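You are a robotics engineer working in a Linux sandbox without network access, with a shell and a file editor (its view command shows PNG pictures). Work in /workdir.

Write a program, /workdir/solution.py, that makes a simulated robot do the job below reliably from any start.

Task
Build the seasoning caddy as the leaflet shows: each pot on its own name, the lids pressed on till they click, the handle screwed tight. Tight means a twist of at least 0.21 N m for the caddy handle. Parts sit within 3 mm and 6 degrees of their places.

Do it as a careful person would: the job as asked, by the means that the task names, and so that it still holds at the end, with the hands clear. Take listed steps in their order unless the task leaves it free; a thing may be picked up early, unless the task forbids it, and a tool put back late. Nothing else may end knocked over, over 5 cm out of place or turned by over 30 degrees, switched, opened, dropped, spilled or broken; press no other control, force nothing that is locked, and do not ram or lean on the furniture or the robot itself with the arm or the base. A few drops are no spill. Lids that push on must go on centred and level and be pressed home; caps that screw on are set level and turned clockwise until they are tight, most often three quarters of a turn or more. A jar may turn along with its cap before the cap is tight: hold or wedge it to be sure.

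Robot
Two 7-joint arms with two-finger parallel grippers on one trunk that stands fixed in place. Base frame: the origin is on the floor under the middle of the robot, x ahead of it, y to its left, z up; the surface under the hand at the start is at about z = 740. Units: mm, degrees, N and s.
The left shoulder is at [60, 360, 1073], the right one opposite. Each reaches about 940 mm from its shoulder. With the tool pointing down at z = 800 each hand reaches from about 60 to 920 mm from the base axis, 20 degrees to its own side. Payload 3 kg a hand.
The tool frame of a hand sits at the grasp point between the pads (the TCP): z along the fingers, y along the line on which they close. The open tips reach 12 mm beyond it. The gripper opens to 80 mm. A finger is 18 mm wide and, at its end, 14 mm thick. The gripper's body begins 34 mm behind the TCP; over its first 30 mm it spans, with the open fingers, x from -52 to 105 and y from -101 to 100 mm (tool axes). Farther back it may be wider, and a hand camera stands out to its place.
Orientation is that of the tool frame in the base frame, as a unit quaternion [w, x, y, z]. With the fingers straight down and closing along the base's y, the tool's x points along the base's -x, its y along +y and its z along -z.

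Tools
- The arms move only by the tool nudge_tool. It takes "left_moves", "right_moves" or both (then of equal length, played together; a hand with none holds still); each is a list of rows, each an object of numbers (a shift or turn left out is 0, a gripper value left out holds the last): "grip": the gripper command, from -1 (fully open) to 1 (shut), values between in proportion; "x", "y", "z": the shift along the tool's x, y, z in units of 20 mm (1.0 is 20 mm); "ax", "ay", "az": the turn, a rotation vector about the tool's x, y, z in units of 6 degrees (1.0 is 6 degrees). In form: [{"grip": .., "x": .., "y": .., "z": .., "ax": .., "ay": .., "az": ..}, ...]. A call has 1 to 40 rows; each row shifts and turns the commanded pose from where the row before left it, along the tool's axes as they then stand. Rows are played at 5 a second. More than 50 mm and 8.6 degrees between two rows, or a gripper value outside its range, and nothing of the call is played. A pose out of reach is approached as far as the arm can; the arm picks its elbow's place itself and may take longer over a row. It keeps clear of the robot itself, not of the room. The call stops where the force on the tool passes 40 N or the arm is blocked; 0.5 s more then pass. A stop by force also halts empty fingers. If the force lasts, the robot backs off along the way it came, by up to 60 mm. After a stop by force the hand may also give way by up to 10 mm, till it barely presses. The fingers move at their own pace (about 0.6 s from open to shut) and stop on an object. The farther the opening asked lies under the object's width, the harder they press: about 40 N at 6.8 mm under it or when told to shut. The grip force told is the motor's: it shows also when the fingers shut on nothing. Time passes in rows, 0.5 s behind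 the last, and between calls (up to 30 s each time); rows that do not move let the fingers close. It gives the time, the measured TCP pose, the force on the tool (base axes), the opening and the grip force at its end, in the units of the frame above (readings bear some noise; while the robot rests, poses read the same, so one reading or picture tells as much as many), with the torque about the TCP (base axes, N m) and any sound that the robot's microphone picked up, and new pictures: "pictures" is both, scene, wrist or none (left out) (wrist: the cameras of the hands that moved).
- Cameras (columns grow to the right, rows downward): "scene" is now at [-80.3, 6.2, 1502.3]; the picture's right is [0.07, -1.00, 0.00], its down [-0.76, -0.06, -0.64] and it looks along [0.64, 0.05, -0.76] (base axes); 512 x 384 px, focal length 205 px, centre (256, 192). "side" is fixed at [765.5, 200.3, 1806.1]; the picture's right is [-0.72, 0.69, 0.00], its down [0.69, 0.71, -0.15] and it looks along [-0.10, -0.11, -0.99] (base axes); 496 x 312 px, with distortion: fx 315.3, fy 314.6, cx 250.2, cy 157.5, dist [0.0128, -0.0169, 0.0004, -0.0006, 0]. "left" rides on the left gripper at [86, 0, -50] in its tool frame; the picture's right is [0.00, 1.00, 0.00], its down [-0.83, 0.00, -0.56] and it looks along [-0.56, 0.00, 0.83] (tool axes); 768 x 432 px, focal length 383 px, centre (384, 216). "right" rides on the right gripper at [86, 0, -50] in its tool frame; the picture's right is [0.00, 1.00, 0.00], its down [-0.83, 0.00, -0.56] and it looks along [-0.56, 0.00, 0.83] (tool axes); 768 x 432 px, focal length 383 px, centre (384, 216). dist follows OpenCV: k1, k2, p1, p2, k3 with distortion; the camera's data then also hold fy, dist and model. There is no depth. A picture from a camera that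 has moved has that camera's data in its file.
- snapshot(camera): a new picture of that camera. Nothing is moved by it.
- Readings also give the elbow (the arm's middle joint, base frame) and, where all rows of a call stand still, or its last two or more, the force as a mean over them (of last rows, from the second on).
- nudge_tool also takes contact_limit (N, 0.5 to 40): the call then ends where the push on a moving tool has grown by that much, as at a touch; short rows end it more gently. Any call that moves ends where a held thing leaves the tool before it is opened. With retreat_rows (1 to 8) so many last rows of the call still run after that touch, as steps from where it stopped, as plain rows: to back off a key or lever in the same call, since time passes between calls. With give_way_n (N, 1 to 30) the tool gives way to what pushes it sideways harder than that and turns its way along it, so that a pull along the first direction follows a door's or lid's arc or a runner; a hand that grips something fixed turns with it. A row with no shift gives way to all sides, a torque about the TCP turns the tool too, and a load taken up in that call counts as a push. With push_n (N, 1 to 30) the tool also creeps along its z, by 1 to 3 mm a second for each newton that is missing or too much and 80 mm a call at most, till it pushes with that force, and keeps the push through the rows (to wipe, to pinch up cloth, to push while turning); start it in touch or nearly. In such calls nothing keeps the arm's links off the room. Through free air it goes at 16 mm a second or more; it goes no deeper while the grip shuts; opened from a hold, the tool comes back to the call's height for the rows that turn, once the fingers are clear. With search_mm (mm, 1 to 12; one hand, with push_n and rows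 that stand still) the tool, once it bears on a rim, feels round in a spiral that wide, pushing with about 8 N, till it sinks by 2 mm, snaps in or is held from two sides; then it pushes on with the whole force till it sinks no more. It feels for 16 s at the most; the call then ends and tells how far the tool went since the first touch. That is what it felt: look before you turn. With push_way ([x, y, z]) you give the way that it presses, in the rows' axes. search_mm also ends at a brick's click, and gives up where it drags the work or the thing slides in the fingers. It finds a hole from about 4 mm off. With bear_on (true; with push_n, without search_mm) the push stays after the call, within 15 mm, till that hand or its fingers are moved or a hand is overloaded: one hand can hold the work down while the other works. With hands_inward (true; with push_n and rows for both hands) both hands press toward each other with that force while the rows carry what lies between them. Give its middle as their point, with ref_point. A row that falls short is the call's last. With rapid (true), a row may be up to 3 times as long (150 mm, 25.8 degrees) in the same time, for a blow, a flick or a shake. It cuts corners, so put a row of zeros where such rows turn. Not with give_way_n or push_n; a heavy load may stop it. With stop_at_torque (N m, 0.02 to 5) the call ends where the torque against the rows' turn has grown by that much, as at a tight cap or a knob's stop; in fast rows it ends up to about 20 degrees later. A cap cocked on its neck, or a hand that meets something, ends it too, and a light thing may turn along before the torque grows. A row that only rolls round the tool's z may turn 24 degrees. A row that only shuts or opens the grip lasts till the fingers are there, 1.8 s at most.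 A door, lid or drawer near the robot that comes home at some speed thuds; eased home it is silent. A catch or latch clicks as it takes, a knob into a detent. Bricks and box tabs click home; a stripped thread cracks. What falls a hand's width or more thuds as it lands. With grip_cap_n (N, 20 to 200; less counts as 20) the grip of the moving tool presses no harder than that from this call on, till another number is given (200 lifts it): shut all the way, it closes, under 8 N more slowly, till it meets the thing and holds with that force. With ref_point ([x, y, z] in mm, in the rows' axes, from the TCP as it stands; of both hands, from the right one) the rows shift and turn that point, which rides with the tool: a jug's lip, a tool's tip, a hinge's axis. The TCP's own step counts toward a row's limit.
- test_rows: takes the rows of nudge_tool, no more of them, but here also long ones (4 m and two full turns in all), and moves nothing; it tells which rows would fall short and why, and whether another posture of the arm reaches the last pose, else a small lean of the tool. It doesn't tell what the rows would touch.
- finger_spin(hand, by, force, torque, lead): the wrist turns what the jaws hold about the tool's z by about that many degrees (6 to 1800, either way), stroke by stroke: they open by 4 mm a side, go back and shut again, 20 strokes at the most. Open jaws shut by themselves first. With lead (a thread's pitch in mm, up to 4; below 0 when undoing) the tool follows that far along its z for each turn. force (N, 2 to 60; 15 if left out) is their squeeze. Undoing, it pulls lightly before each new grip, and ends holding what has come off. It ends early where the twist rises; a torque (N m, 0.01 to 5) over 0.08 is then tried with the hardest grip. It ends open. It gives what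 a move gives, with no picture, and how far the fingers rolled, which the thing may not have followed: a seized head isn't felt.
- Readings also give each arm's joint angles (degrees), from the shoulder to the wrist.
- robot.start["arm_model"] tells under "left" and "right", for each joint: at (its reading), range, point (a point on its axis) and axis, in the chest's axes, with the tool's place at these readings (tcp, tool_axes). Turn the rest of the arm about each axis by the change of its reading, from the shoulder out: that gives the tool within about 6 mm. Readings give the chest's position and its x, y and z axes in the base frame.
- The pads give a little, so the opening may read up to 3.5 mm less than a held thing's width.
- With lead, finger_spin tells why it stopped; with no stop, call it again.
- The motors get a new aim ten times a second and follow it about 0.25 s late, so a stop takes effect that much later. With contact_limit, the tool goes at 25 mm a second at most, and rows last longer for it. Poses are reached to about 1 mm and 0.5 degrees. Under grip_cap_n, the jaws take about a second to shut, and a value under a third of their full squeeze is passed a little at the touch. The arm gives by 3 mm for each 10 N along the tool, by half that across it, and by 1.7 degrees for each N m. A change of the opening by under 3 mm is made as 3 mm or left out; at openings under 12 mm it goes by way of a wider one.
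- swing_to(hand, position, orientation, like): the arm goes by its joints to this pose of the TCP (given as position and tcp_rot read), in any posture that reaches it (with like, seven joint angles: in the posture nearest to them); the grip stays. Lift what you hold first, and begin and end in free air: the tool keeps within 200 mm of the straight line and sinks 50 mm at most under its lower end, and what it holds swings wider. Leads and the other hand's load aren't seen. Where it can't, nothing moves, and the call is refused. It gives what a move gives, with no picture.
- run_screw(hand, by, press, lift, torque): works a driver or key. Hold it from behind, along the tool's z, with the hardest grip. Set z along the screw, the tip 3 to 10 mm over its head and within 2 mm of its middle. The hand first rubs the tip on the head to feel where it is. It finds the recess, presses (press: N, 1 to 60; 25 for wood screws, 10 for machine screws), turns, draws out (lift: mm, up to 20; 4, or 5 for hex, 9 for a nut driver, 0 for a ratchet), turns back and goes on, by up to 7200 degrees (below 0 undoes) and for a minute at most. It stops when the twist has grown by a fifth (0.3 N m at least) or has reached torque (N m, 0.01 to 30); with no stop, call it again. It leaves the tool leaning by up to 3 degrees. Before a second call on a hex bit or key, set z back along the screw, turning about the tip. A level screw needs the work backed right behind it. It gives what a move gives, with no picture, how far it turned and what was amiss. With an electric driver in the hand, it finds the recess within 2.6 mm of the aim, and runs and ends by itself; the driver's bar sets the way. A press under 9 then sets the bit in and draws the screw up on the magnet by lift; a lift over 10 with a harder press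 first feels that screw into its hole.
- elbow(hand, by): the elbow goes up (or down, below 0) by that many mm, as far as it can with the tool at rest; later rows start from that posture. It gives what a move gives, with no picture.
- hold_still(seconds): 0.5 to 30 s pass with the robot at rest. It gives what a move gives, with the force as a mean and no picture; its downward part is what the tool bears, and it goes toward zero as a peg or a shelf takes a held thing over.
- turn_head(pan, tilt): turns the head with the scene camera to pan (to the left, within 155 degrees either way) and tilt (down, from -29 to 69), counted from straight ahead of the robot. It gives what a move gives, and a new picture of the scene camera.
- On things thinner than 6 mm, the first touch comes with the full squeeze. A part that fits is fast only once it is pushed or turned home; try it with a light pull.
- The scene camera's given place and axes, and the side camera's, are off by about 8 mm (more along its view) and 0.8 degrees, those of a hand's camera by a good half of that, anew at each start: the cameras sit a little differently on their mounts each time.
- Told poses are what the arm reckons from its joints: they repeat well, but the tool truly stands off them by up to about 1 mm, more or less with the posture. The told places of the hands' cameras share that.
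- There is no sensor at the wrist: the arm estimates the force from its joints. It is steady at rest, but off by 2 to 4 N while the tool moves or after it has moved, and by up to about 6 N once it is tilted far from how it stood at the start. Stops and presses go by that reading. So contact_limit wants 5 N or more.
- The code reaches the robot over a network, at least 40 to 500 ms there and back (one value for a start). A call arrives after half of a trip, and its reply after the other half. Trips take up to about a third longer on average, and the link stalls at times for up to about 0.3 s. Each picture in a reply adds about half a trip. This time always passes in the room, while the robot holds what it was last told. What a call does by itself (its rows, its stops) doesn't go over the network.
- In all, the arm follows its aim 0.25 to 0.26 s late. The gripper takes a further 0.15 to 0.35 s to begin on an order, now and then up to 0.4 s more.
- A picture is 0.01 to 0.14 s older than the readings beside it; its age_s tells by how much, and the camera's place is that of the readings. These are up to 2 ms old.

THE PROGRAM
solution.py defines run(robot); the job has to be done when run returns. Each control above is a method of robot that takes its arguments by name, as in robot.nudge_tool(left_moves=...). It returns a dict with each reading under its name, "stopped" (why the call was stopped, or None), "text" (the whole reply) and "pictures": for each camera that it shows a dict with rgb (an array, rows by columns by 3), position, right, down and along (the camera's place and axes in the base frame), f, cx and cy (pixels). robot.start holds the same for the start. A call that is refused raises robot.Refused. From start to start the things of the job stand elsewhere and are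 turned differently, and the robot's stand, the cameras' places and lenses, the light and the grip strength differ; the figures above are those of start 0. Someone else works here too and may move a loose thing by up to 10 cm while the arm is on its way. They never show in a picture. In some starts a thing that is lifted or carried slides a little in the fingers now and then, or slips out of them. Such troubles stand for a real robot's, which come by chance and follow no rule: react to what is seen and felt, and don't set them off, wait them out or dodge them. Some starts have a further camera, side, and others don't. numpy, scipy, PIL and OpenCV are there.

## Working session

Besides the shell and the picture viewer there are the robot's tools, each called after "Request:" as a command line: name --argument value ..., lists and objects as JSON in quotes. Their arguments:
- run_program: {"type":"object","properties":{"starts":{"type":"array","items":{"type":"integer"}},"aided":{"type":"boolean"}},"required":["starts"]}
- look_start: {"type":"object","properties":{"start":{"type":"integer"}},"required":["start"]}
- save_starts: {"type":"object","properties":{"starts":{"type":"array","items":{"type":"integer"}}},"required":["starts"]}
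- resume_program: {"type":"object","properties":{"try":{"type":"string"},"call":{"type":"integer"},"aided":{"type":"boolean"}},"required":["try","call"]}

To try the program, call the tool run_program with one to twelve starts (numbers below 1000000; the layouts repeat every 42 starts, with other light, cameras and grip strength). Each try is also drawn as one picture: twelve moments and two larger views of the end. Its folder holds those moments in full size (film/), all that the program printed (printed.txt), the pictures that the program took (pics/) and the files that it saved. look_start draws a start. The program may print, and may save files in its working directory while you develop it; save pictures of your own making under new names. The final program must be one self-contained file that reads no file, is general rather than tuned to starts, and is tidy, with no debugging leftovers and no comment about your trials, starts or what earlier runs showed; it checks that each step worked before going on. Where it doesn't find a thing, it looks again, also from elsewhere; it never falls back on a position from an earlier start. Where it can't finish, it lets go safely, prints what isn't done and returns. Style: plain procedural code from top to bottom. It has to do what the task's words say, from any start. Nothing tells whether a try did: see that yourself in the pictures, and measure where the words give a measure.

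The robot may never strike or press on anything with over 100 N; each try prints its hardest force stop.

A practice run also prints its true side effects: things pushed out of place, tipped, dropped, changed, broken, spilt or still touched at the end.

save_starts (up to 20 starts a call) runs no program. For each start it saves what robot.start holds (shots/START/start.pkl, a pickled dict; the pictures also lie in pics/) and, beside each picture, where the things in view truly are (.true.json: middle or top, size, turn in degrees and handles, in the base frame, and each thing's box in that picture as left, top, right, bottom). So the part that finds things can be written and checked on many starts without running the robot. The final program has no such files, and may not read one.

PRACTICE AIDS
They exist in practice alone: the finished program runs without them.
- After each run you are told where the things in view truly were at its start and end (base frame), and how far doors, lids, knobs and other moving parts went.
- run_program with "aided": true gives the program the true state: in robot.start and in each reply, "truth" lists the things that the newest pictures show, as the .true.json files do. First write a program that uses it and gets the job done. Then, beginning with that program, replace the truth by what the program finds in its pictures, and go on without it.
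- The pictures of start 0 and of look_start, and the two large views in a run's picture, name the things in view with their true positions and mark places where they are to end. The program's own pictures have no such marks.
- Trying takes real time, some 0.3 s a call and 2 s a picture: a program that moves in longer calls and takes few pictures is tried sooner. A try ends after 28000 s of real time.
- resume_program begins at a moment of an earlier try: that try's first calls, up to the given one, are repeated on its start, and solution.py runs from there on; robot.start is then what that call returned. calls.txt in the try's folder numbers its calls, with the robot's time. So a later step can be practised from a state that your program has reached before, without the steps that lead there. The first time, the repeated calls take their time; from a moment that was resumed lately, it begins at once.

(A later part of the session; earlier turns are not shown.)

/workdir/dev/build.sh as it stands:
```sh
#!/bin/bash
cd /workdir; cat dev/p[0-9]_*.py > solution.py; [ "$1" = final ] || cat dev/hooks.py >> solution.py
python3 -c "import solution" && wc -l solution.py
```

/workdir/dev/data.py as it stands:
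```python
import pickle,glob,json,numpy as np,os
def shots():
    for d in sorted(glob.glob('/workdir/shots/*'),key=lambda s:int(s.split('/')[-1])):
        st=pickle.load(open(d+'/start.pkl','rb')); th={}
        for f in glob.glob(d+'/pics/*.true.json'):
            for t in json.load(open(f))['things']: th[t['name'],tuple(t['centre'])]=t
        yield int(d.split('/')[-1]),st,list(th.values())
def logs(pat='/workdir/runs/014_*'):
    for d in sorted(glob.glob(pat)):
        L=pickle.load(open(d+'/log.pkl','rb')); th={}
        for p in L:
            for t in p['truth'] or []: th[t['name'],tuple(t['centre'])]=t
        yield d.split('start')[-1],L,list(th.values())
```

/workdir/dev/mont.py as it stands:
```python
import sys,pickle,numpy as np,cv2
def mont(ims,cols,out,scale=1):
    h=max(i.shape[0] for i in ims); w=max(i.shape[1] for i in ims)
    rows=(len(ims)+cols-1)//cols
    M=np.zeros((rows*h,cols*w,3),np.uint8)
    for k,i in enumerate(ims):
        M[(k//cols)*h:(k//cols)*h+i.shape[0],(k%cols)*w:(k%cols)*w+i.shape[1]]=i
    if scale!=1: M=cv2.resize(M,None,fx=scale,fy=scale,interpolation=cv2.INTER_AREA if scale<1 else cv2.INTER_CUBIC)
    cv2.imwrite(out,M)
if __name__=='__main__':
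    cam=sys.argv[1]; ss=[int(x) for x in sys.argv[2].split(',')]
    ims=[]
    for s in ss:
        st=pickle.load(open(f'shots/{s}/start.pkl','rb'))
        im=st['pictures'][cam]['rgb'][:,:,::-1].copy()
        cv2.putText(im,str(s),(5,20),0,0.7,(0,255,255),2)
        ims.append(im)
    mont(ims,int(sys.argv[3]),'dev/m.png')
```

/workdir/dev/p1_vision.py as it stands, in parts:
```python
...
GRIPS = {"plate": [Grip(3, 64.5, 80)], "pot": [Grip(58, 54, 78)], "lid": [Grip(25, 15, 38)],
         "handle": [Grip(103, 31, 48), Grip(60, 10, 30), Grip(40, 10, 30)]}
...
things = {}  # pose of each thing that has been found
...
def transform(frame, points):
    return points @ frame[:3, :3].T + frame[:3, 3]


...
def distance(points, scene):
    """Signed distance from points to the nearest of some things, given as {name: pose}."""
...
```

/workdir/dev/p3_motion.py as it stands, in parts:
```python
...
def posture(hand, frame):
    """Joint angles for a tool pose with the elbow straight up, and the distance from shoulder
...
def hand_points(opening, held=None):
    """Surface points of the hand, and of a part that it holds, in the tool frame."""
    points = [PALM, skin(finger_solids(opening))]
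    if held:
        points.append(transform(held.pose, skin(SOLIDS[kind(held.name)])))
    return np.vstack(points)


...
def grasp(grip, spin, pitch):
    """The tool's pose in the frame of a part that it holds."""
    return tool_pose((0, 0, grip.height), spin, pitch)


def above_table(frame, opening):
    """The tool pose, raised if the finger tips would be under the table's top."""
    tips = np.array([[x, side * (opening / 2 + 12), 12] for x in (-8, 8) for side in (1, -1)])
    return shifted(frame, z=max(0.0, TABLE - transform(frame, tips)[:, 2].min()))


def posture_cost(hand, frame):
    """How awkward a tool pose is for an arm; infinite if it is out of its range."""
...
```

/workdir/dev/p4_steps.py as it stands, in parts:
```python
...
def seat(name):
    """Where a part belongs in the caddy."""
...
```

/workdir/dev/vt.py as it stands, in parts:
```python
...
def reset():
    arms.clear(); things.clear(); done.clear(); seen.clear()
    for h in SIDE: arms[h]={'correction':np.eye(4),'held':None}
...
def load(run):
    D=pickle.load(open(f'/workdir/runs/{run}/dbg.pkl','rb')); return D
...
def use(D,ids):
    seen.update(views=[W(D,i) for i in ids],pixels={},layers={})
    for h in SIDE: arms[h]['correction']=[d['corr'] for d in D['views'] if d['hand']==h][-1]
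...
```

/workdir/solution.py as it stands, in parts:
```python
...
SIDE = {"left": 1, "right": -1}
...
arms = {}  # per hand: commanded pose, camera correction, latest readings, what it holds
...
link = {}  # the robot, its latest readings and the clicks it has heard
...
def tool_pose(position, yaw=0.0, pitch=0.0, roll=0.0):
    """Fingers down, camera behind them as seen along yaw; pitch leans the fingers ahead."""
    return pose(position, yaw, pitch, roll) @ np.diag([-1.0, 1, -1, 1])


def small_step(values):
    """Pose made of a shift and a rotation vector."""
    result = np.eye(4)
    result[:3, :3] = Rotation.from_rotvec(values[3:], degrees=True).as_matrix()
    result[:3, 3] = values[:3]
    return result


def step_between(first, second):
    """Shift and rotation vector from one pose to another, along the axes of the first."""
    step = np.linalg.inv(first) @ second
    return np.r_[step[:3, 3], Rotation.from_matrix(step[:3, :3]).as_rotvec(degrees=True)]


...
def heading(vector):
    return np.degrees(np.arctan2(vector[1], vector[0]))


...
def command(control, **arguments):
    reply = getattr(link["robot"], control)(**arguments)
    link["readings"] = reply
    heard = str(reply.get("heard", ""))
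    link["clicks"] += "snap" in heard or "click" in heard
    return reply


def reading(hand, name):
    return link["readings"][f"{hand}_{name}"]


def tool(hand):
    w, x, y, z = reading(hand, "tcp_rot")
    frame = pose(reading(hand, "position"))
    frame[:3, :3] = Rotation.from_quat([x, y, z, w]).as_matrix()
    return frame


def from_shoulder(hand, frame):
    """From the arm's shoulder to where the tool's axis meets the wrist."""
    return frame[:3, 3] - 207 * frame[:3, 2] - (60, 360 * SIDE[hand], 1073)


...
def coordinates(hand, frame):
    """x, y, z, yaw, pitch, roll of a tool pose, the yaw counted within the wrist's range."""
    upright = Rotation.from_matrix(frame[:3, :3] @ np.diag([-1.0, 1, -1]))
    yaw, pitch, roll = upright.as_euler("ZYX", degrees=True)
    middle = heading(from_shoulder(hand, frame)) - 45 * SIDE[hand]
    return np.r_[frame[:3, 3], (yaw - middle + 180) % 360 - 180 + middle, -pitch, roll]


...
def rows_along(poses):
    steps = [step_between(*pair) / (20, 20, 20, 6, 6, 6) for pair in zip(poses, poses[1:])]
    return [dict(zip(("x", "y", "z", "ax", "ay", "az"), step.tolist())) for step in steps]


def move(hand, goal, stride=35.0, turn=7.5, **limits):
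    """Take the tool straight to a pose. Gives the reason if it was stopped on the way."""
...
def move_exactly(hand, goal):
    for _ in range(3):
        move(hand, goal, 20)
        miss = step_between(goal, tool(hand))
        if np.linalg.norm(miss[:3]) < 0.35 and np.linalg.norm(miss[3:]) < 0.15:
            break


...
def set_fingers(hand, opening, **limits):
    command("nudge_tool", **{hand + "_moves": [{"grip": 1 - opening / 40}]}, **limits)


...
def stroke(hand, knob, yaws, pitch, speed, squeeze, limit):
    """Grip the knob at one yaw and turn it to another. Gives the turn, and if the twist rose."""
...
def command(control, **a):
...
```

```bash
cd /workdir; tail -42 runs/023_start29/trace.txt | cut -c1-200; ls runs/023_start29; tail -5 runs/023_start29/calls.txt | cut -c1-300
```

```text
  1222   < pass_on = True
  1222  < fit_part = True
  1222  > fit_part handle
  1222   > pick handle (8.80 left (103 31 48) -6 345 <[480.   32.3 779. ] y89.8 t0.0> 225)
  1223      . l 1 -0.19999999999999996 {'grip_cap_n': 200} [545.7 255.5 886. ] F [3.7, 0.2, -0.4] M 0.2 gap 49.9 0.0  
  1228        . l 1  {'hand': 'left'} [546.  255.2 990.6] F [-0.2, -0.5, 1.3] M -0.28 gap 49.9 0.1  
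  1228     < swing left = None
  1231     measure  handle #126 q0.93 step [ 1.4 -0.6 -1.  -0.  -0.1 -0. ] at [541.1 259.1 797.5] tilt 0.1 truth-est [-2.1 -1.1  0.5] tilt 0
  1231    < locate left = True
  1238      . l 14  {'contact_limit': 7} [541.3 258.4 851.7] F [0.2, 0.8, -1.5] M -0.05 gap 49.9 0.0  
  1241      . l 9  {'contact_limit': 5} [541.6 258.7 841.7] F [1.2, 1.4, -0.7] M -0.06 gap 49.9 0.0  
  1242      . l 1 1.0  [541.6 258.7 841.8] F [1.1, 1.4, -0.6] M -0.06 gap 31.4 31.1  
  1244    inhand truth-model (tool axes) [ 2.5 -1.5 -1.1] tilt 1
  1244    measure HELD handle #127 q0.90 step [-0.4 -0.   0.3 -0.7 -1.1  0. ] at [540.4 259.9 821.9] tilt 1.5 truth-est [-1.4 -1.9  1.1] tilt 1
  1244   < pick = True
  1244   > insert left handle 225
  1250    inhand truth-model (tool axes) [ 0.2 -1.6 -0.7] tilt 1
  1250    measure HELD handle #128 q0.74 step [ 0.   0.9 -0.3 -0.   0.   0. ] at [480.   32.7 912. ] tilt 0.4 truth-est [-2.  -1.7  1. ] tilt 1
  1250    measure  plate #128 q1.00 step [ 0.6 -0.6 -0.   0.   0.   0.2] at [480.6  32.9 777.5] tilt 0.0 truth-est [-1.6 -0.9 -0.5] tilt 0
  1258       . l 11  {'contact_limit': 6} [480.5  30.9 884.5] F [-1.5, 3.1, 1.2] M -0.1 gap 31.4 30.6 touch 
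  1258    < lower left = 2.72
  1258   < insert = True
  1258   > screw_tight left
  1259       . l 1 -0.10000000000000009  [480.4  29.9 884.3] F [-0.7, 0.9, 1.2] M -0.1 gap 44.4 0.0  
  1267       . l 1 1.0 {'grip_cap_n': 25} [480.6  33.4 884.1] F [2.1, -0.3, 0.3] M -0.16 gap 31.4 24.7  
  1268       . l 29  {'stop_at_torque': 0.22} [481.  33. 884.] F [0.4, -0.8, 0.5] M -0.08 gap 31.4 24.1 stopped in row 4 (left hand): the torque grew by the amount asked; the commanded pose is now the
  1268    < stroke left = (18.43 True)
  1270       . l 1 -0.10000000000000009  [481.  33. 884.] F [0.6, -0.2, 0.6] M -0.1 gap 44.4 0.0  
  1276       . l 1 1.0 {'grip_cap_n': 31} [479.4  32.1 885. ] F [-2.4, -2.5, 1.1] M 0.03 gap 31.2 31.5  
  1285       . l 40  {'stop_at_torque': 0.32} [479.4  32.2 884.9] F [-2.2, -3.2, -0.5] M -0.01 gap 31.2 31.2  
  1286       . l 3  {'stop_at_torque': 0.32} [479.4  32.2 884.9] F [-1.7, -2.3, 0.0] M -0.05 gap 31.2 31.0  
  1286    < stroke left = (29.98 False)
  1288       . l 1 -0.10000000000000009  [480.5  33.2 884.6] F [1.2, 0.5, 0.0] M 0.05 gap 44.4 0.1  
  1294       . l 1 1.0 {'grip_cap_n': 38} [481.3  31.7 884.3] F [0.7, -3.0, -0.3] M -0.14 gap 31.2 31.2  
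  1304       . l 40  {'stop_at_torque': 0.32} [480.9  30.9 884.1] F [0.7, -0.2, -0.3] M 0.14 gap 31.2 31.3 stopped in row 38 (left hand): the torque grew by the amount asked; the commanded pose is now
  1304    < stroke left = (25.88 True)
  1308   < screw_tight = True
  1310     . l 1 -0.050000000000000044  [480.6  30.6 884.1] F [-0.4, 1.9, -0.6] M -0.07 gap 42.2 0.0  
  1313    measure  plate #129 q0.99 step [-0.5 -0.2 -0.   0.  -0.   0.1] at [480.8  32.4 777.5] tilt 0.0 truth-est [-1.8 -0.4 -0.5] tilt 0
  1313    measure  handle #129 q0.75 step [-0.3 -0.2  1.2 -0.3  0.5 -0. ] at [480.7  32.6 838.7] tilt 0.5 truth-est [-1.7 -0.6  2.3] tilt 0
  1313   < sits_in_place {} = True
  1313  < fit_part = True
calls.txt
dbg.pkl
film
film.png
pics
printed.txt
solution.py
trace.txt
710 1312.0 s nudge_tool
711 1313.4 s nudge_tool
712 1313.7 s snapshot
713 1315.7 s nudge_tool
714 1318.7 s nudge_tool
```

```bash
cd /workdir; awk '$2>786 && $2<808' runs/023_start0/calls.txt; awk '$2>1255 && $2<1270' runs/023_start29/calls.txt
cat > dev/x3.py <<'E'

def _run(robot):
    link.update(robot=robot, readings=robot.start, clicks=0)
    for hand in SIDE: arms[hand] = {"aim": tool(hand), "correction": np.eye(4), "held": None, "parked": False}
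    hand = min(SIDE, key=lambda h: tool(h)[2, 3]); knob = tool(hand)[:3, 3].copy(); ahead = heading(from_shoulder(hand, tool(hand)))
    def state():
        r = robot.snapshot(camera=hand); t = [t for t in r['truth'] if 'handle' in t['name']][0]
        return t['centre'][2], t['yaw'], t['tilt']
    print(hand, knob, state())
    for speed, lim in ((6, .15), (6, .22), (6, .22), (6, .32), (2, .15), (2, .22), (0.7, .15), (0.7, .22)):
        out = []
        for k in range(3):
            set_fingers(hand, 44); move(hand, tool_pose(knob, ahead + 85), turn=8.4); move_exactly(hand, tool_pose(knob, ahead + 85))
            s = move(hand, tool_pose(knob, ahead + 85 - min(170, speed * 39)), turn=speed, stop_at_torque=lim)
            out.append((round(ahead + 85 - coordinates(hand, tool(hand))[3]), bool(s)))
        print('air', speed, lim, out)
    for k in range(14):
        r = stroke(hand, knob, (ahead + 85, ahead - 85), 0, 6, 25, 0.22)
        print('stroke', round(r[0]), r[1], 'M', reading(hand, 'moment'), 'F', reading(hand, 'contact_force'), state())
E
dev/build.sh; cat dev/x3.py >> solution.py
```

```text
456 786.2 s nudge_tool
457 787.2 s nudge_tool
458 790.2 s nudge_tool
459 791.5 s nudge_tool
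460 794.5 s nudge_tool
461 795.5 s nudge_tool
462 796.5 s nudge_tool
463 797.5 s nudge_tool
464 799.3 s nudge_tool
465 804.9 s nudge_tool
466 806.3 s nudge_tool
685 1257.7 s nudge_tool
686 1259.1 s nudge_tool
687 1262.0 s nudge_tool
688 1263.0 s nudge_tool
689 1264.0 s nudge_tool
690 1265.0 s nudge_tool
691 1266.8 s nudge_tool
692 1268.5 s nudge_tool
693 1269.7 s nudge_tool
1319 solution.py
```

Request:
resume_program --try "023_start0" --call 459 --aided true

```text
start 0: the program ran to its end; ended at 1319 s after 251 calls; force stops 0; side effects: caddy handle is still touched; picture: runs/024_start0/film.png
truly, at the start (base frame, mm): caddy base middle [723.0, 199.0, 766.0], turned 13.0 degrees; caddy well plate middle [530.0, -132.0, 755.0], turned -103.0 degrees; chilli seasoning pot middle [541.0, 440.0, 775.0], turned -150.0 degrees; sugar seasoning pot middle [791.0, 414.0, 775.0], turned 5.0 degrees; peanut seasoning pot middle [513.0, 175.0, 775.0], turned -124.0 degrees; herb seasoning pot middle [694.0, 454.0, 775.0], turned 140.0 degrees; seasoning pot lid middle [517.0, 303.0, 754.0], turned 15.0 degrees; seasoning pot lid middle [487.0, 38.0, 754.0], turned 6.0 degrees; seasoning pot lid middle [703.0, -332.0, 754.0], turned 89.0 degrees; seasoning pot lid middle [713.0, -170.0, 754.0], turned 39.0 degrees; caddy handle middle [387.0, -83.0, 754.0], turned 106.0 degrees; wooden plate rest middle [538.0, -164.0, 747.0], turned -89.0 degrees; wooden peg stand middle [620.0, -305.0, 751.0], turned -90.0 degrees; caddy leaflet middle [947.0, 98.0, 873.0], turned -89.0 degrees
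truly, at the end (base frame, mm): caddy base middle [722.0, 198.0, 766.0], turned 13.0 degrees; caddy well plate middle [722.0, 199.0, 777.0], turned -167.0 degrees; chilli seasoning pot middle [690.0, 149.0, 782.0], turned -166.0 degrees; sugar seasoning pot middle [771.0, 167.0, 782.0], turned -12.0 degrees; peanut seasoning pot middle [672.0, 231.0, 782.0], turned -141.0 degrees; herb seasoning pot middle [754.0, 250.0, 782.0], turned 63.0 degrees; seasoning pot lid middle [754.0, 250.0, 824.0], turned 13.0 degrees; seasoning pot lid middle [771.0, 167.0, 824.0], turned 19.0 degrees; seasoning pot lid middle [672.0, 231.0, 824.0], turned -48.0 degrees; seasoning pot lid middle [690.0, 149.0, 824.0], turned -22.0 degrees; caddy handle middle [722.0, 198.0, 837.0], turned 50.0 degrees; caddy leaflet middle [947.0, 98.0, 873.0], turned -89.0 degrees; wooden peg stand middle [620.0, -305.0, 751.0], turned -90.0 degrees; wooden plate rest middle [539.0, -163.0, 747.0], turned -89.0 degrees
left [721.6 198.9 884.9] (841.0, 51.0, 0)
air 6 0.15 [(10, True), (4, True), (43, True)]
air 6 0.22 [(170, False), (170, False), (8, True)]
air 6 0.22 [(170, False), (170, True), (163, True)]
air 6 0.32 [(170, False), (65, True), (170, False)]
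air 2 0.15 [(11, True), (78, False), (9, True)]
air 2 0.22 [(32, True), (78, False), (78, False)]
air 0.7 0.15 [(9, True), (27, False), (8, True)]
air 0.7 0.22 [(27, True), (27, False), (27, False)]
stroke 170 False M [-0.02, -0.26, 0.17] F [1.0, -3.0, -2.0] (841.0, -119.0, 0)
stroke 170 False M [-0.14, -0.13, 0.34] F [1.4, -2.2, -0.3] (841.0, 72.0, 0)
stroke 170 False M [-0.35, 0.22, 0.08] F [2.9, -1.8, -0.8] (840.0, -99.0, 0)
stroke 170 False M [-0.24, -0.09, 0.43] F [2.5, -2.8, -1.4] (840.0, 91.0, 0)
stroke 6 True M [0.05, -0.05, 0.19] F [0.5, 0.2, -0.2] (840.0, 85.0, 0)
stroke 170 False M [-0.25, -0.06, 0.25] F [2.1, -2.3, -1.7] (839.0, -85.0, 0)
stroke 52 True M [-0.01, 0.01, 0.35] F [1.7, 1.5, -1.1] (839.0, -136.0, 0)
stroke 146 True M [-0.32, -0.04, 0.14] F [0.1, -0.1, 0.6] (839.0, 78.0, 0)
stroke 14 True M [-0.04, 0.07, 0.2] F [1.9, -1.0, -0.7] (839.0, 64.0, 0)
stroke 16 True M [0.04, -0.01, 0.16] F [1.0, 0.4, -0.9] (838.0, 48.0, 0)
stroke 170 False M [-0.04, -0.03, 0.23] F [1.2, -0.1, -2.8] (838.0, -122.0, 0)
stroke 170 False M [-0.22, -0.16, 0.02] F [0.3, 0.6, -1.3] (838.0, 68.0, 0)
stroke 16 True M [0.03, 0.37, 0.29] F [2.3, 0.1, -1.1] (837.0, 52.0, 0)
stroke 1 True M [0.04, 0.27, 0.32] F [-0.3, -0.1, -0.5] (837.0, 50.0, 0)
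cpu 1 views 0 time 1318.7 done 0 elbow 0 surveys None
```

```bash
cd /workdir
cat > dev/x3.py <<'E'

def _run(robot):
    link.update(robot=robot, readings=robot.start, clicks=0)
    for hand in SIDE: arms[hand] = {"aim": tool(hand), "correction": np.eye(4), "held": None, "parked": False}
    hand = min(SIDE, key=lambda h: tool(h)[2, 3]); knob = tool(hand)[:3, 3].copy(); ahead = heading(from_shoulder(hand, tool(hand)))
    def state():
        r = robot.snapshot(camera=hand); t = [t for t in r['truth'] if 'handle' in t['name']][0]
        return t['centre'][2], t['yaw']
    M = lambda: reading(hand, 'moment')[2]
    def go(sweep, squeeze, speed):
        set_fingers(hand, 44); move(hand, tool_pose(knob, ahead + sweep), turn=8.4); move_exactly(hand, tool_pose(knob, ahead + sweep))
        set_fingers(hand, 0, grip_cap_n=squeeze); knob[2] -= sweep / 180 * (sweep > 50)
        move(hand, tool_pose(knob, ahead - sweep), turn=speed); m = [M()]; y = [coordinates(hand, tool(hand))[3]]; f = reading(hand, 'finger_force')
        for k in range(2): command('hold_still', seconds=0.5); m.append(M())
        set_fingers(hand, 44); m.append(M()); y.append(coordinates(hand, tool(hand))[3])
        command('hold_still', seconds=0.5); m.append(M())
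        print(sweep, squeeze, f, speed, m, 'twist %.2f' % (m[0] - m[3]), 'spring %.2f' % (y[0] - y[1]), state())
    for k in range(8): go(85, 21, 6)
    for k in range(5): go(10, 21, 2)
    for sq in (21, 21, 25, 25, 28, 31, 31): go(10, sq, 2)
    go(85, 21, 6); go(85, 25, 6)
E
dev/build.sh; cat dev/x3.py >> solution.py
```

```text
1319 solution.py
```

Request:
resume_program --try "023_start0" --call 459 --aided true

```text
start 0: the program ran to its end; ended at 1222 s after 264 calls; force stops 0; side effects: none; picture: runs/025_start0/film.png
truly, at the start (base frame, mm): caddy base middle [723.0, 199.0, 766.0], turned 13.0 degrees; caddy well plate middle [530.0, -132.0, 755.0], turned -103.0 degrees; chilli seasoning pot middle [541.0, 440.0, 775.0], turned -150.0 degrees; sugar seasoning pot middle [791.0, 414.0, 775.0], turned 5.0 degrees; peanut seasoning pot middle [513.0, 175.0, 775.0], turned -124.0 degrees; herb seasoning pot middle [694.0, 454.0, 775.0], turned 140.0 degrees; seasoning pot lid middle [517.0, 303.0, 754.0], turned 15.0 degrees; seasoning pot lid middle [487.0, 38.0, 754.0], turned 6.0 degrees; seasoning pot lid middle [703.0, -332.0, 754.0], turned 89.0 degrees; seasoning pot lid middle [713.0, -170.0, 754.0], turned 39.0 degrees; caddy handle middle [387.0, -83.0, 754.0], turned 106.0 degrees; wooden plate rest middle [538.0, -164.0, 747.0], turned -89.0 degrees; wooden peg stand middle [620.0, -305.0, 751.0], turned -90.0 degrees; caddy leaflet middle [947.0, 98.0, 873.0], turned -89.0 degrees
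truly, at the end (base frame, mm): caddy base middle [722.0, 198.0, 766.0], turned 13.0 degrees; caddy well plate middle [722.0, 199.0, 777.0], turned -167.0 degrees; chilli seasoning pot middle [690.0, 149.0, 782.0], turned -166.0 degrees; sugar seasoning pot middle [771.0, 167.0, 782.0], turned -12.0 degrees; peanut seasoning pot middle [672.0, 232.0, 782.0], turned -141.0 degrees; herb seasoning pot middle [754.0, 250.0, 782.0], turned 63.0 degrees; seasoning pot lid middle [754.0, 250.0, 824.0], turned 13.0 degrees; seasoning pot lid middle [771.0, 167.0, 824.0], turned 19.0 degrees; seasoning pot lid middle [672.0, 232.0, 824.0], turned -48.0 degrees; seasoning pot lid middle [690.0, 149.0, 824.0], turned -22.0 degrees; caddy handle middle [722.0, 198.0, 837.0], turned 40.0 degrees; caddy leaflet middle [947.0, 98.0, 873.0], turned -89.0 degrees; wooden peg stand middle [620.0, -305.0, 751.0], turned -90.0 degrees; wooden plate rest middle [539.0, -163.0, 747.0], turned -89.0 degrees
85 21 19.0 6 [0.29, 0.3, 0.29, 0.3, 0.32] twist -0.01 spring 0.00 (841.0, -119.0)
85 21 19.7 6 [0.26, 0.28, 0.29, 0.29, 0.3] twist -0.03 spring -0.09 (841.0, 71.0)
85 21 20.0 6 [0.27, 0.28, 0.26, 0.44, 0.45] twist -0.17 spring 0.00 (840.0, -99.0)
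85 21 19.4 6 [0.29, 0.26, 0.26, 0.23, 0.23] twist 0.06 spring 0.00 (840.0, 90.0)
85 21 18.6 6 [0.3, 0.3, 0.31, 0.38, 0.37] twist -0.08 spring -0.00 (839.0, -80.0)
85 21 18.7 6 [0.13, 0.15, 0.19, 0.31, 0.31] twist -0.18 spring -0.09 (839.0, 110.0)
85 21 18.3 6 [0.29, 0.27, 0.27, 0.18, 0.15] twist 0.11 spring 0.00 (838.0, -59.0)
85 21 19.3 6 [0.33, 0.34, 0.32, 0.21, 0.21] twist 0.12 spring -0.16 (838.0, 131.0)
10 21 18.7 2 [0.28, 0.24, 0.27, 0.27, 0.24] twist 0.01 spring -0.00 (838.0, 111.0)
10 21 19.4 2 [-0.01, -0.03, -0.03, 0.06, 0.07] twist -0.07 spring 0.11 (838.0, 91.0)
10 21 18.9 2 [0.18, 0.16, 0.13, 0.4, 0.39] twist -0.22 spring 0.11 (838.0, 72.0)
10 21 18.3 2 [0.55, 0.3, 0.54, 0.26, 0.26] twist 0.29 spring 0.22 (837.0, 52.0)
10 21 19.3 2 [0.18, 0.03, 0.0, 0.16, 0.17] twist 0.02 spring 0.70 (837.0, 46.0)
10 21 19.3 2 [0.39, 0.16, 0.35, 0.22, 0.24] twist 0.17 spring 0.25 (837.0, 46.0)
10 21 19.1 2 [0.5, 0.23, 0.4, 0.24, 0.22] twist 0.26 spring 0.70 (837.0, 45.0)
10 25 23.5 2 [0.57, 0.38, 0.56, 0.27, 0.26] twist 0.30 spring 0.22 (837.0, 42.0)
10 25 24.5 2 [0.44, 0.28, 0.36, 0.05, 0.06] twist 0.39 spring 0.22 (837.0, 42.0)
10 28 23.5 2 [0.43, 0.38, 0.43, 0.17, 0.15] twist 0.26 spring 0.22 (837.0, 42.0)
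10 31 27.8 2 [0.3, 0.11, 0.27, 0.07, 0.06] twist 0.23 spring 0.34 (837.0, 41.0)
10 31 28.1 2 [0.58, 0.46, 0.25, 0.24, 0.23] twist 0.34 spring 0.36 (837.0, 41.0)
85 21 19.4 6 [0.36, 0.28, 0.27, 0.2, 0.21] twist 0.16 spring 0.48 (837.0, 40.0)
85 25 23.8 6 [0.47, 0.34, 0.35, 0.06, 0.08] twist 0.41 spring 0.65 (837.0, 40.0)
cpu 1 views 0 time 1221.6 done 0 elbow 0 surveys None
```

```bash
cd /workdir; cat > dev/x3.py <<'E'

def _run(robot):
    link.update(robot=robot, readings=robot.start, clicks=0)
    for hand in SIDE: arms[hand] = {"aim": tool(hand), "correction": np.eye(4), "held": None, "parked": False}
    hand = min(SIDE, key=lambda h: tool(h)[2, 3]); knob = tool(hand)[:3, 3].copy(); ahead = heading(from_shoulder(hand, tool(hand)))
    def state():
        r = robot.snapshot(camera=hand); t = [t for t in r['truth'] if 'handle' in t['name']][0]
        return t['centre'][2], t['yaw']
    M = lambda: reading(hand, 'moment')[2]
    def probe(squeeze):
        set_fingers(hand, 44); arms[hand]['aim'] = tool(hand); knob[2] = 881
        move(hand, tool_pose(knob, ahead + 25), turn=8.4); move_exactly(hand, tool_pose(knob, ahead + 25))
        if squeeze: set_fingers(hand, 0, grip_cap_n=squeeze)
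        m = []; lag = []
        for k in range(14):
            a = arms[hand]['aim']; g = a @ small_step(np.array([0, 0, 0, 0, 0, 3.0]))
            command('nudge_tool', **{hand + '_moves': rows_along([a, g])}); arms[hand]['aim'] = g
            m.append(M()); lag.append(-step_between(g, tool(hand))[5])
        print(squeeze, reading(hand, 'finger_force'), 'M %.2f sd %.2f' % (np.mean(m[3:]), np.std(m[3:])), 'lag %.2f sd %.2f' % (np.mean(lag[3:]), np.std(lag[3:])), np.round(lag, 2).tolist(), state())
    probe(0)
    for k in range(3):
        r = robot.finger_spin(hand=hand, by=1800, force=15, torque=0.21, lead=1); link['readings'] = r
        print(r['time_s'], [l for l in r['text'].split('\n') if not l.startswith(('left_', 'right_', 'chest', 'head'))], state())
        if state()[0] < 837.5: break
    for sq in (0, 20, 25, 0, 31, 200, 0): probe(sq)
    set_fingers(hand, 44)
E
dev/build.sh; cat dev/x3.py >> solution.py
```

```text
1319 solution.py
```

Request:
resume_program --try "023_start0" --call 459 --aided true

```text
start 0: the program ran to its end; ended at 1079 s after 170 calls; force stops 0; side effects: none; picture: runs/026_start0/film.png
truly, at the start (base frame, mm): caddy base middle [723.0, 199.0, 766.0], turned 13.0 degrees; caddy well plate middle [530.0, -132.0, 755.0], turned -103.0 degrees; chilli seasoning pot middle [541.0, 440.0, 775.0], turned -150.0 degrees; sugar seasoning pot middle [791.0, 414.0, 775.0], turned 5.0 degrees; peanut seasoning pot middle [513.0, 175.0, 775.0], turned -124.0 degrees; herb seasoning pot middle [694.0, 454.0, 775.0], turned 140.0 degrees; seasoning pot lid middle [517.0, 303.0, 754.0], turned 15.0 degrees; seasoning pot lid middle [487.0, 38.0, 754.0], turned 6.0 degrees; seasoning pot lid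 middle [703.0, -332.0, 754.0], turned 89.0 degrees; seasoning pot lid middle [713.0, -170.0, 754.0], turned 39.0 degrees; caddy handle middle [387.0, -83.0, 754.0], turned 106.0 degrees; wooden plate rest middle [538.0, -164.0, 747.0], turned -89.0 degrees; wooden peg stand middle [620.0, -305.0, 751.0], turned -90.0 degrees; caddy leaflet middle [947.0, 98.0, 873.0], turned -89.0 degrees
truly, at the end (base frame, mm): caddy base middle [721.0, 198.0, 766.0], turned 13.0 degrees; caddy well plate middle [721.0, 199.0, 777.0], turned -168.0 degrees; chilli seasoning pot middle [689.0, 150.0, 782.0], turned -166.0 degrees; sugar seasoning pot middle [770.0, 166.0, 782.0], turned -13.0 degrees; peanut seasoning pot middle [671.0, 232.0, 782.0], turned -141.0 degrees; herb seasoning pot middle [754.0, 250.0, 782.0], turned 63.0 degrees; seasoning pot lid middle [754.0, 250.0, 824.0], turned 12.0 degrees; seasoning pot lid middle [770.0, 166.0, 824.0], turned 18.0 degrees; seasoning pot lid middle [671.0, 232.0, 824.0], turned -49.0 degrees; seasoning pot lid middle [689.0, 150.0, 824.0], turned -23.0 degrees; caddy handle middle [721.0, 198.0, 837.0], turned 31.0 degrees; caddy leaflet middle [947.0, 98.0, 873.0], turned -89.0 degrees; wooden peg stand middle [620.0, -305.0, 751.0], turned -90.0 degrees; wooden plate rest middle [539.0, -163.0, 747.0], turned -89.0 degrees
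0 0.0 M 0.22 sd 0.06 lag -0.08 sd 0.12 [-0.28, -0.26, -0.02, -0.11, 0.14, -0.19, -0.29, -0.16, -0.18, 0.05, 0.02, -0.15, 0.04, -0.04] (841.0, 51.0)
879.8 ['time_s: 879.8', 'fingers rolled: 1100.0', 'strokes: 7'] (838.0, 30.0)
919.0 ['time_s: 919.0', 'fingers rolled: 318.0', 'strokes: 4', 'stopped: the twist at the wrist rose to the torque asked for'] (837.0, 44.0)
0 0.0 M 0.29 sd 0.13 lag -0.12 sd 0.13 [-0.12, -0.22, -0.08, -0.06, -0.16, -0.37, -0.13, 0.11, -0.13, -0.26, 0.06, -0.22, -0.16, 0.0] (837.0, 44.0)
20 19.1 M 0.37 sd 0.10 lag 0.26 sd 0.15 [0.34, 0.13, -0.08, 0.39, 0.53, 0.09, 0.1, 0.22, 0.11, 0.1, 0.29, 0.37, 0.2, 0.47] (837.0, 44.0)
25 23.8 M 0.46 sd 0.12 lag 0.46 sd 0.19 [0.18, 0.42, -0.13, 0.23, 0.6, 0.85, 0.4, 0.52, 0.41, 0.17, 0.38, 0.68, 0.4, 0.43] (837.0, 43.0)
0 0.0 M 0.25 sd 0.10 lag -0.12 sd 0.10 [-0.21, 0.03, -0.41, -0.16, -0.02, -0.23, -0.22, -0.1, 0.02, -0.24, -0.25, 0.05, -0.12, -0.09] (837.0, 43.0)
31 28.3 M 0.47 sd 0.15 lag 0.65 sd 0.18 [1.01, 0.9, 0.81, 0.49, 0.74, 0.52, 0.77, 0.88, 0.54, 0.53, 0.27, 0.71, 0.87, 0.82] (837.0, 38.0)
200 40.5 M 0.70 sd 0.16 lag 0.96 sd 0.21 [1.19, 1.09, 1.11, 1.24, 1.26, 0.83, 0.95, 0.5, 1.19, 0.95, 1.05, 0.88, 0.83, 0.88] (837.0, 31.0)
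0 0.0 M 0.20 sd 0.09 lag -0.02 sd 0.13 [0.26, 0.15, -0.06, 0.08, 0.21, -0.0, -0.22, 0.02, -0.1, -0.23, 0.09, -0.08, -0.02, 0.03] (837.0, 31.0)
cpu 1 views 0 time 1078.9 done 0 elbow 0 surveys None
```

```bash
cd /workdir
grep -n "fit_part\|survey\|left the\|pass_on\|< pick\|< insert\|< locate.*False" runs/023_start29/trace.txt | cut -c1-150 | grep -v "True$" | head -70
```

```text
26:    80  > pass_on handle ((40.42 right (40 10 30) -102 168.00 <[541. 199. 752.] y135.0 t87.7> 180.00) (44.61 right (40 10 30) -102 168.00 <[ 501. -
32:   105    < locate right = False
33:   105   < pick = False
34:   105  < pass_on = False
35:   105  > survey
52:   142  < survey = None
53:   142  > pass_on handle ((43.91 right (40 10 30) -102 168.00 <[541. 199. 752.] y135.0 t87.7> 180.00) (49.79 right (40 10 30) -102 168.00 <[ 441. -
69:   201  > fit_part plate
91:   243  > fit_part chilli pot
114:   284  > fit_part sugar pot
137:   329  > fit_part peanut pot
162:   375  > fit_part herb pot
185:   425  > fit_part lid 3
222:   493  > fit_part lid 4
254:   553  > fit_part lid 2
285:   613  > fit_part lid 1
316:   663  > survey
322:   695  < survey = None
323:   695  > fit_part handle
324:   695   > pass_on handle ((117.23 left (103 31 48) 66 372.00 <[640. 200. 740.] y0.0 t0.0> 225) (117.50 left (103 31 48) 66 372.00 <[640. 200. 740
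334:   746    < pick = False
335:   746   < pass_on = False
336:   746  < fit_part = False
337:   746  > survey
349:   794  < survey = None
350:   794  > fit_part handle
351:   794   > pass_on handle ((117.23 left (103 31 48) 66 372.00 <[640. 200. 740.] y0.0 t0.0> 225) (117.50 left (103 31 48) 66 372.00 <[640. 200. 740
361:   843    < pick = False
362:   843   < pass_on = False
363:   843  < fit_part = False
364:   843  > survey
376:   889  < survey = None
377:   889  > fit_part handle
378:   889   > pass_on handle ((117.23 left (103 31 48) 66 372.00 <[640. 200. 740.] y0.0 t0.0> 225) (117.50 left (103 31 48) 66 372.00 <[640. 200. 740
397:   971   < pass_on = False
398:   971  < fit_part = False
399:   971  > survey
411:  1025  < survey = None
412:  1025  > fit_part handle
413:  1025   > pass_on handle ((87.44 left (103 31 48) -78 192.00 <[540. 260. 740.] y0.0 t0.0> 330) (87.70 left (103 31 48) -78 192.00 <[540. 260. 740
421:  1060    < pick = False
422:  1060   < pass_on = False
423:  1060  < fit_part = False
424:  1060  > survey
430:  1094  < survey = None
431:  1094  > fit_part handle
432:  1094   > pass_on handle ((87.19 left (103 31 48) -78 192.00 <[540. 260. 740.] y0.0 t0.0> 330) (87.46 left (103 31 48) -78 192.00 <[540. 260. 740
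442:  1132    < pick = False
443:  1132   < pass_on = False
444:  1132  < fit_part = False
445:  1132  > survey
451:  1162  < survey = None
452:  1162  > fit_part handle
453:  1162   > pass_on handle ((87.19 left (103 31 48) -78 192.00 <[540. 260. 740.] y0.0 t0.0> 330) (87.46 left (103 31 48) -78 192.00 <[540. 260. 740
471:  1222  > fit_part handle
```

```bash
cd /workdir; grep -n "fit_part\|> survey\|left the\|pass_on\|< pick\|< insert\|< locate.*False\|swing" runs/023_start0/trace.txt | cut -c1-170 | grep -v "True$" | head -60; cat > /tmp/a.py <<'E'
exec(open('/workdir/dev/vt.py').read())
for r in ('023_start0','022_start5','023_start20','023_start23'):
    D=load(r); t=D['views'][-1]['things']; print(r,t['right wall'][1,3]+100,t['left wall'][1,3]-100)
E
python3 /tmp/a.py
```

```text
8:    56   < swing right = None
28:    87  > fit_part plate
32:    99     < swing left = None
52:   143  > fit_part sugar pot
75:   183  > fit_part herb pot
103:   231  > fit_part chilli pot
115:   254      . l 3   [541.5 441.5 829.8] F [1.1, 0.8, -1.0] M 0.18 gap 0.0 30.9 stopped in row 1 (left hand): the held thing left the tool; the commanded pose is now t
116:   254   < insert = False
118:   258  < fit_part = False
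119:   258  > survey
123:   279   < swing right = None
134:   291  > fit_part chilli pot
157:   341  > fit_part peanut pot
180:   382  > fit_part lid 4
215:   438  > fit_part lid 1
249:   493  > fit_part lid 3
285:   560  > fit_part lid 2
319:   617  > survey
326:   652  > fit_part handle
327:   652  < fit_part = False
328:   652  > survey
335:   684  > fit_part handle
336:   684   > pass_on handle ((95.59 left (103 31 48) 66 360.00 <[540.   0. 740.] y0.0 t0.0> 210) (95.90 left (103 31 48) 66 360.00 <[540.   0. 740.] y0.0 t0.0> 225) (96
340:   708      < swing left = None
349:   736     < swing left = None
356:   752  > fit_part handle
360:   760     < swing left = None
023_start0 -555.0 720.0
022_start5 -575.0 725.0
023_start20 -567.5 720.0
023_start23 -565.0 742.5
```

```bash
cd /workdir; sed -n '26,34p;323,336p;378,398p;412,422p;453,470p' runs/023_start29/trace.txt | cut -c1-210; echo; sed -n '103,117p;319,327p' runs/023_start0/trace.txt | cut -c1-200
```

```text
    80  > pass_on handle ((40.42 right (40 10 30) -102 168.00 <[541. 199. 752.] y135.0 t87.7> 180.00) (44.61 right (40 10 30) -102 168.00 <[ 501. -541.  752.] y135.0 t87.7> 180.00) (45.68 right (40 10 30) -102 
    80   > pick handle (40.42 right (40 10 30) -102 168.00 <[541. 199. 752.] y135.0 t87.7> 180.00)
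    90      . r 1 0.25 {'grip_cap_n': 200} [ 399.4 -400.5 1075.5] F [-1.6, 0.0, 0.3] M 0.01 gap 30.0 0.1  
    99        . r 1  {'hand': 'right'} [ 399.3 -400.  1075. ] F [-0.3, -1.0, -0.8] M 0.03 gap 30.0 0.2  
    99     < swing right = None
   105     measure  handle #16 q0.30 step [ 3.9  8.8  1.   1.8 -0.4  0. ] at [ 457.8 -254.   759.2] tilt 88.5 truth-est [ 1.2 -3.   2.8] tilt 97
   105    < locate right = False
   105   < pick = False
   105  < pass_on = False
   695  > fit_part handle
   695   > pass_on handle ((117.23 left (103 31 48) 66 372.00 <[640. 200. 740.] y0.0 t0.0> 225) (117.50 left (103 31 48) 66 372.00 <[640. 200. 740.] y0.0 t0.0> 240) (118.73 left (103 31 48) 66 372.00 <[700.   0
   695    > pick handle (117.23 left (103 31 48) 66 372.00 <[640. 200. 740.] y0.0 t0.0> 225)
   705       . l 1 -0.19999999999999996 {'grip_cap_n': 200} [ 400.1  400.  1074.3] F [2.4, -0.3, 0.9] M -0.22 gap 48.0 0.2  
   725         . l 1  {'hand': 'left'} [469.1 270.3 989.8] F [0.9, 1.8, 2.1] M -0.26 gap 48.0 0.2  
   725      < swing left = None
   729      measure  handle #74 q0.68 step [ 4.  -3.1 -0.3 -0.8 -1.5  0. ] at [502.1 240.2 751.5] tilt 86.1 truth-est [-3.1 -0.2  2.5] tilt 88
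   732     < locate left = True
   739       . l 15  {'contact_limit': 7} [470.5 271.  770. ] F [-2.2, 2.1, 0.6] M 0.07 gap 48.0 0.0  
   742       . l 11  {'contact_limit': 5} [470.5 271.1 762.3] F [-2.4, 2.1, 2.1] M -0.07 gap 48.0 0.0 touch 
   744       . l 1 -0.19999999999999996  [470.2 271.  763.4] F [-1.7, 2.2, 1.6] M 0.03 gap 48.0 0.1  
   746    < pick = False
   746   < pass_on = False
   746  < fit_part = False
   889   > pass_on handle ((117.23 left (103 31 48) 66 372.00 <[640. 200. 740.] y0.0 t0.0> 225) (117.50 left (103 31 48) 66 372.00 <[640. 200. 740.] y0.0 t0.0> 240) (118.73 left (103 31 48) 66 372.00 <[700.   0
   889    > pick handle (117.23 left (103 31 48) 66 372.00 <[640. 200. 740.] y0.0 t0.0> 225)
   898       . l 1 -0.19999999999999996 {'grip_cap_n': 200} [ 399.9  400.2 1074.4] F [0.3, 0.9, 0.7] M -0.13 gap 48.0 0.0  
   919         . l 1  {'hand': 'left'} [469.3 271.2 990.2] F [-0.6, 0.6, 0.0] M -0.07 gap 48.0 0.1  
   919      < swing left = None
   922      measure  handle #94 q0.73 step [ 6.  -5.  -0.4 -2.  -3.1  0. ] at [502.7 240.5 750.9] tilt 84.3 truth-est [-3.7 -0.5  3.1] tilt 88
   925     < locate left = True
   932       . l 15  {'contact_limit': 7} [470.4 271.3 771.7] F [-1.1, 0.9, 0.1] M -0.12 gap 48.0 0.0  
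   935       . l 11  {'contact_limit': 5} [470.9 270.2 762.3] F [-0.3, 0.3, 1.0] M -0.17 gap 48.0 0.1 touch 
   937       . l 1 1.0  [470.8 270.2 763.2] F [-0.3, 0.3, 0.6] M -0.14 gap 31.0 30.4  
   939    < pick = True
   939    > set_down left <[640. 200. 740.] y0.0 t0.0> 225
   944     < swing left = it found no way there; nothing moved
   953       . l 40  {'contact_limit': 6} [645.7 204.5 890.4] F [0.7, -0.4, 0.4] M -0.09 gap 30.7 31.1  
   962       . l 40  {'contact_limit': 6} [644.1 205.2 791.2] F [-1.3, 0.8, -1.6] M -0.11 gap 30.7 31.3  
   965       . l 12  {'contact_limit': 6} [643.8 205.8 764. ] F [-2.6, 1.1, 0.3] M -0.03 gap 30.7 30.7 touch 
   968       . l 1 0.125  [643.5 205.4 764.9] F [-2.4, 2.0, 0.0] M -0.25 gap 34.8 0.1  
   969       . l 1 -0.25  [643.4 205.4 764.9] F [-2.4, 2.1, 0.0] M -0.22 gap 49.7 0.0  
   971    < set_down = False
   971   < pass_on = False
   971  < fit_part = False
  1025  > fit_part handle
  1025   > pass_on handle ((87.44 left (103 31 48) -78 192.00 <[540. 260. 740.] y0.0 t0.0> 330) (87.70 left (103 31 48) -78 192.00 <[540. 260. 740.] y0.0 t0.0> 15) (89.73 left (103 31 48) -78 192.00 <[700.   0.
  1025    > pick handle (87.44 left (103 31 48) -78 192.00 <[540. 260. 740.] y0.0 t0.0> 330)
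  1035       . l 1 -0.19999999999999996 {'grip_cap_n': 200} [ 399.9  400.4 1076. ] F [2.6, 2.0, 0.9] M 0.02 gap 47.8 0.1  
  1045      measure  handle #104 q0.94 step [-0.8  3.6 -4.   1.8 -0.4 -0. ] at [677.1 174.9 752.7] tilt 87.7 truth-est [-4.1  1.1  1.3] tilt 88
  1048     < locate left = True
  1053       . l 15  {'contact_limit': 7} [645.4 206.1 770.6] F [-0.8, 0.8, -0.6] M -0.17 gap 47.8 0.0  
  1056       . l 11  {'contact_limit': 5} [644.8 205.9 761.5] F [1.1, 0.6, -0.3] M 0.0 gap 47.5 0.0 touch 
  1058       . l 1 -0.19999999999999996  [645.  205.6 762.6] F [1.4, 0.6, -0.5] M -0.27 gap 47.8 0.0  
  1060    < pick = False
  1060   < pass_on = False
  1162   > pass_on handle ((87.19 left (103 31 48) -78 192.00 <[540. 260. 740.] y0.0 t0.0> 330) (87.46 left (103 31 48) -78 192.00 <[540. 260. 740.] y0.0 t0.0> 15) (89.48 left (103 31 48) -78 192.00 <[700.   0.
  1162    > pick handle (87.19 left (103 31 48) -78 192.00 <[540. 260. 740.] y0.0 t0.0> 330)
  1173       . l 1 -0.19999999999999996 {'grip_cap_n': 200} [ 400.6  399.5 1074.4] F [0.6, -0.4, -0.1] M -0.14 gap 47.8 0.0  
  1184      measure  handle #124 q0.83 step [-0.7  3.4  0.3  1.8 -0.1 -0. ] at [676.6 175.4 753.2] tilt 87.5 truth-est [-3.6  0.6  0.8] tilt 88
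  1187     < locate left = True
  1194       . l 15  {'contact_limit': 7} [643.9 205.2 769.9] F [-1.3, 0.4, -0.3] M -0.15 gap 47.8 0.2  
  1196       . l 11  {'contact_limit': 5} [644.4 205.5 761.8] F [-1.9, -0.1, 0.8] M -0.14 gap 47.8 0.0 touch 
  1199       . l 1 1.0  [644.3 205.7 762.8] F [-2.0, 0.4, 0.6] M -0.05 gap 30.7 30.9  
  1201    < pick = True
  1201    > set_down left <[540. 260. 740.] y0.0 t0.0> 330
  1208        . l 1  {'hand': 'left'} [545.5 254.4 990.3] F [4.5, -1.7, -1.9] M 0.05 gap 30.7 31.3  
  1208     < swing left = None
  1216       . l 11  {'contact_limit': 6} [545.9 255.  840.8] F [3.4, -0.4, -2.1] M 0.16 gap 30.7 31.1 touch 
  1219       . l 1 0.125  [546.1 255.  841.7] F [3.2, -0.9, -2.5] M 0.21 gap 34.8 0.0  
  1220       . l 1 -0.25  [546.1 255.  841.6] F [3.3, -0.9, -2.6] M 0.21 gap 49.9 0.0  
  1222    < set_down = True
  1222   < pass_on = True
  1222  < fit_part = True

   231  > fit_part chilli pot
   231   > pick chilli pot (15.29 left (58 54 78) -10 15 <[690.  149.9 747. ] y12.9 t0.0> 345)
   234      . l 1 -0.95 {'grip_cap_n': 200} [752.6 249.7 879.6] F [1.2, 0.6, -1.3] M 0.25 gap 78.3 0.1  
   238     measure  chilli pot #29 q1.00 step [-1.7 -0.8  0.3  0.  -0.  -0. ] at [541.  441.3 775.3] tilt 0.0 truth-est [-0.  -1.3 -0.3] tilt 0
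   240    < locate left = True
   246      . l 13  {'contact_limit': 7} [541.1 441.3 808.4] F [1.8, -0.1, 0.5] M 0.39 gap 78.3 0.1  
   249      . l 9  {'contact_limit': 5} [541.1 441.  798.1] F [2.1, -0.3, 0.7] M 0.44 gap 78.3 0.1  
   251      . l 1 1.0  [540.9 440.9 798.4] F [2.0, -0.1, 0.3] M 0.4 gap 53.9 40.1  
   253    inhand truth-model (tool axes) [-2.7 -5.1 25.8] tilt 0
   253    measure HELD chilli pot #30 q0.10 step [-0.  -2.5 -1.5  0.   0.   0. ] at [542.  439.1 799.3] tilt 0.3 truth-est [ -1.   -3.1 -24.3] tilt 0
   253   < pick = True
   253   > insert left chilli pot 345
   254      . l 3   [541.5 441.5 829.8] F [1.1, 0.8, -1.0] M 0.18 gap 0.0 30.9 stopped in row 1 (left hand): the held thing left the tool; the commanded pose is now the measured one 
   254   < insert = False
   256     . l 1 -0.95  [541.6 441.5 829.3] F [1.2, 1.2, -0.9] M 0.18 gap 77.7 0.0  
   617  > survey
   619     . r 1 -1.0  [670.8 230.6 909.1] F [1.1, 1.3, 0.4] M -0.1 gap 79.8 0.0  
   639     . l 1 -1.0  [ 400.8  401.  1075.5] F [2.3, 0.8, 0.0] M 0.47 gap 80.0 0.0  
   652   measure  plate #63 q0.93 step [ 0.2  0.6 -0.   0.  -0.  -0.2] at [721.2 199.5 777.5] tilt 0.0 truth-est [ 0.8 -0.5 -0.5] tilt 0
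   652   < find_lying_handle {} = (0.65 <[677.  717.5 752. ] y180.0 t87.7>)
   652   < find_standing_handle {} = (0.41 <[ 950. -130.  740.] y0.0 t0.0>)
   652  < survey = None
   652  > fit_part handle
   652  < fit_part = False
```

```bash
cd /workdir; cat > /tmp/a.py <<'E'
exec(open('/workdir/dev/vt.py').read())
for r in ('023_start9','023_start15'):
    reset(); D=load(r); use(D,range(16,24)); things.update(D['views'][24]['things'])
    print(r,{k:v[:3,3].round() for k,v in things.items() if k in('base','plate','leaflet')})
    g=GRIPS['plate'][0]
    for h in SIDE:
      for nm,fr,op in (('pick',things['plate'],80),('seat',seat('plate'),74.5)):
        for spin in range(45,360,90):
            T=above_table(fr@grasp(g,spin,0),op); P=transform(T,hand_points(op)); c=posture_cost(h,T)
            if c<np.inf or h=='right':
                d={k:round(distance(P,{k:v}).min()) for k,v in things.items() if k!='plate'}
                print(h,nm,spin,round(c,1),posture(h,T)[0].round(),round(posture(h,T)[1]),{k:v for k,v in d.items() if v<15})
E
python3 /tmp/a.py
```

```text
023_start9 {'leaflet': array([905., -22., 740.]), 'base': array([791., -71., 740.]), 'plate': array([ 430., -150.,  740.])}
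left pick 135 9.0 [  54.   43.    0.  106.   -0.   31. -136.] 554 {}
left pick 225 6.0 [ 54.  43.   0. 106.  -0.  31. -46.] 554 {}
left pick 315 5.9 [ 54.  43.   0. 106.  -0.  31.  44.] 554 {}
right pick 45 inf [ 30.  24.   0. 148.   0.   8. -50.] 356 {}
right pick 135 inf [  30.   24.    0.  148.    0.    8. -140.] 356 {}
right pick 225 inf [ 30.  24.   0. 148.   0.   8. 130.] 356 {}
right pick 315 inf [ 30.  24.   0. 148.   0.   8.  40.] 356 {}
right seat 45 22.4 [  22.   69.    0.   51.    0.   60. -109.] 704 {}
right seat 135 inf [  22.   69.    0.   51.    0.   60. -199.] 704 {}
right seat 225 21.1 [22. 69.  0. 51.  0. 60. 71.] 704 {}
right seat 315 19.4 [ 22.  69.   0.  51.   0.  60. -19.] 704 {}
023_start15 {'leaflet': array([902., -72., 740.]), 'base': array([785., -78., 740.]), 'plate': array([ 482., -282.,  740.])}
right pick 45 inf [  10.   24.    0.  147.    0.    8. -110.] 360 {}
right pick 135 inf [  10.   24.    0.  147.    0.    8. -200.] 360 {}
right pick 225 inf [ 10.  24.   0. 147.   0.   8.  70.] 360 {}
right pick 315 inf [ 10.  24.   0. 147.   0.   8. -20.] 360 {}
right seat 45 13.6 [ 21.  66.   0.  57.   0.  57. -98.] 695 {}
right seat 135 inf [  21.   66.    0.   57.    0.   57. -188.] 695 {}
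right seat 225 13.1 [21. 66.  0. 57.  0. 57. 82.] 695 {}
right seat 315 10.6 [21. 66.  0. 57.  0. 57. -8.] 695 {}
```

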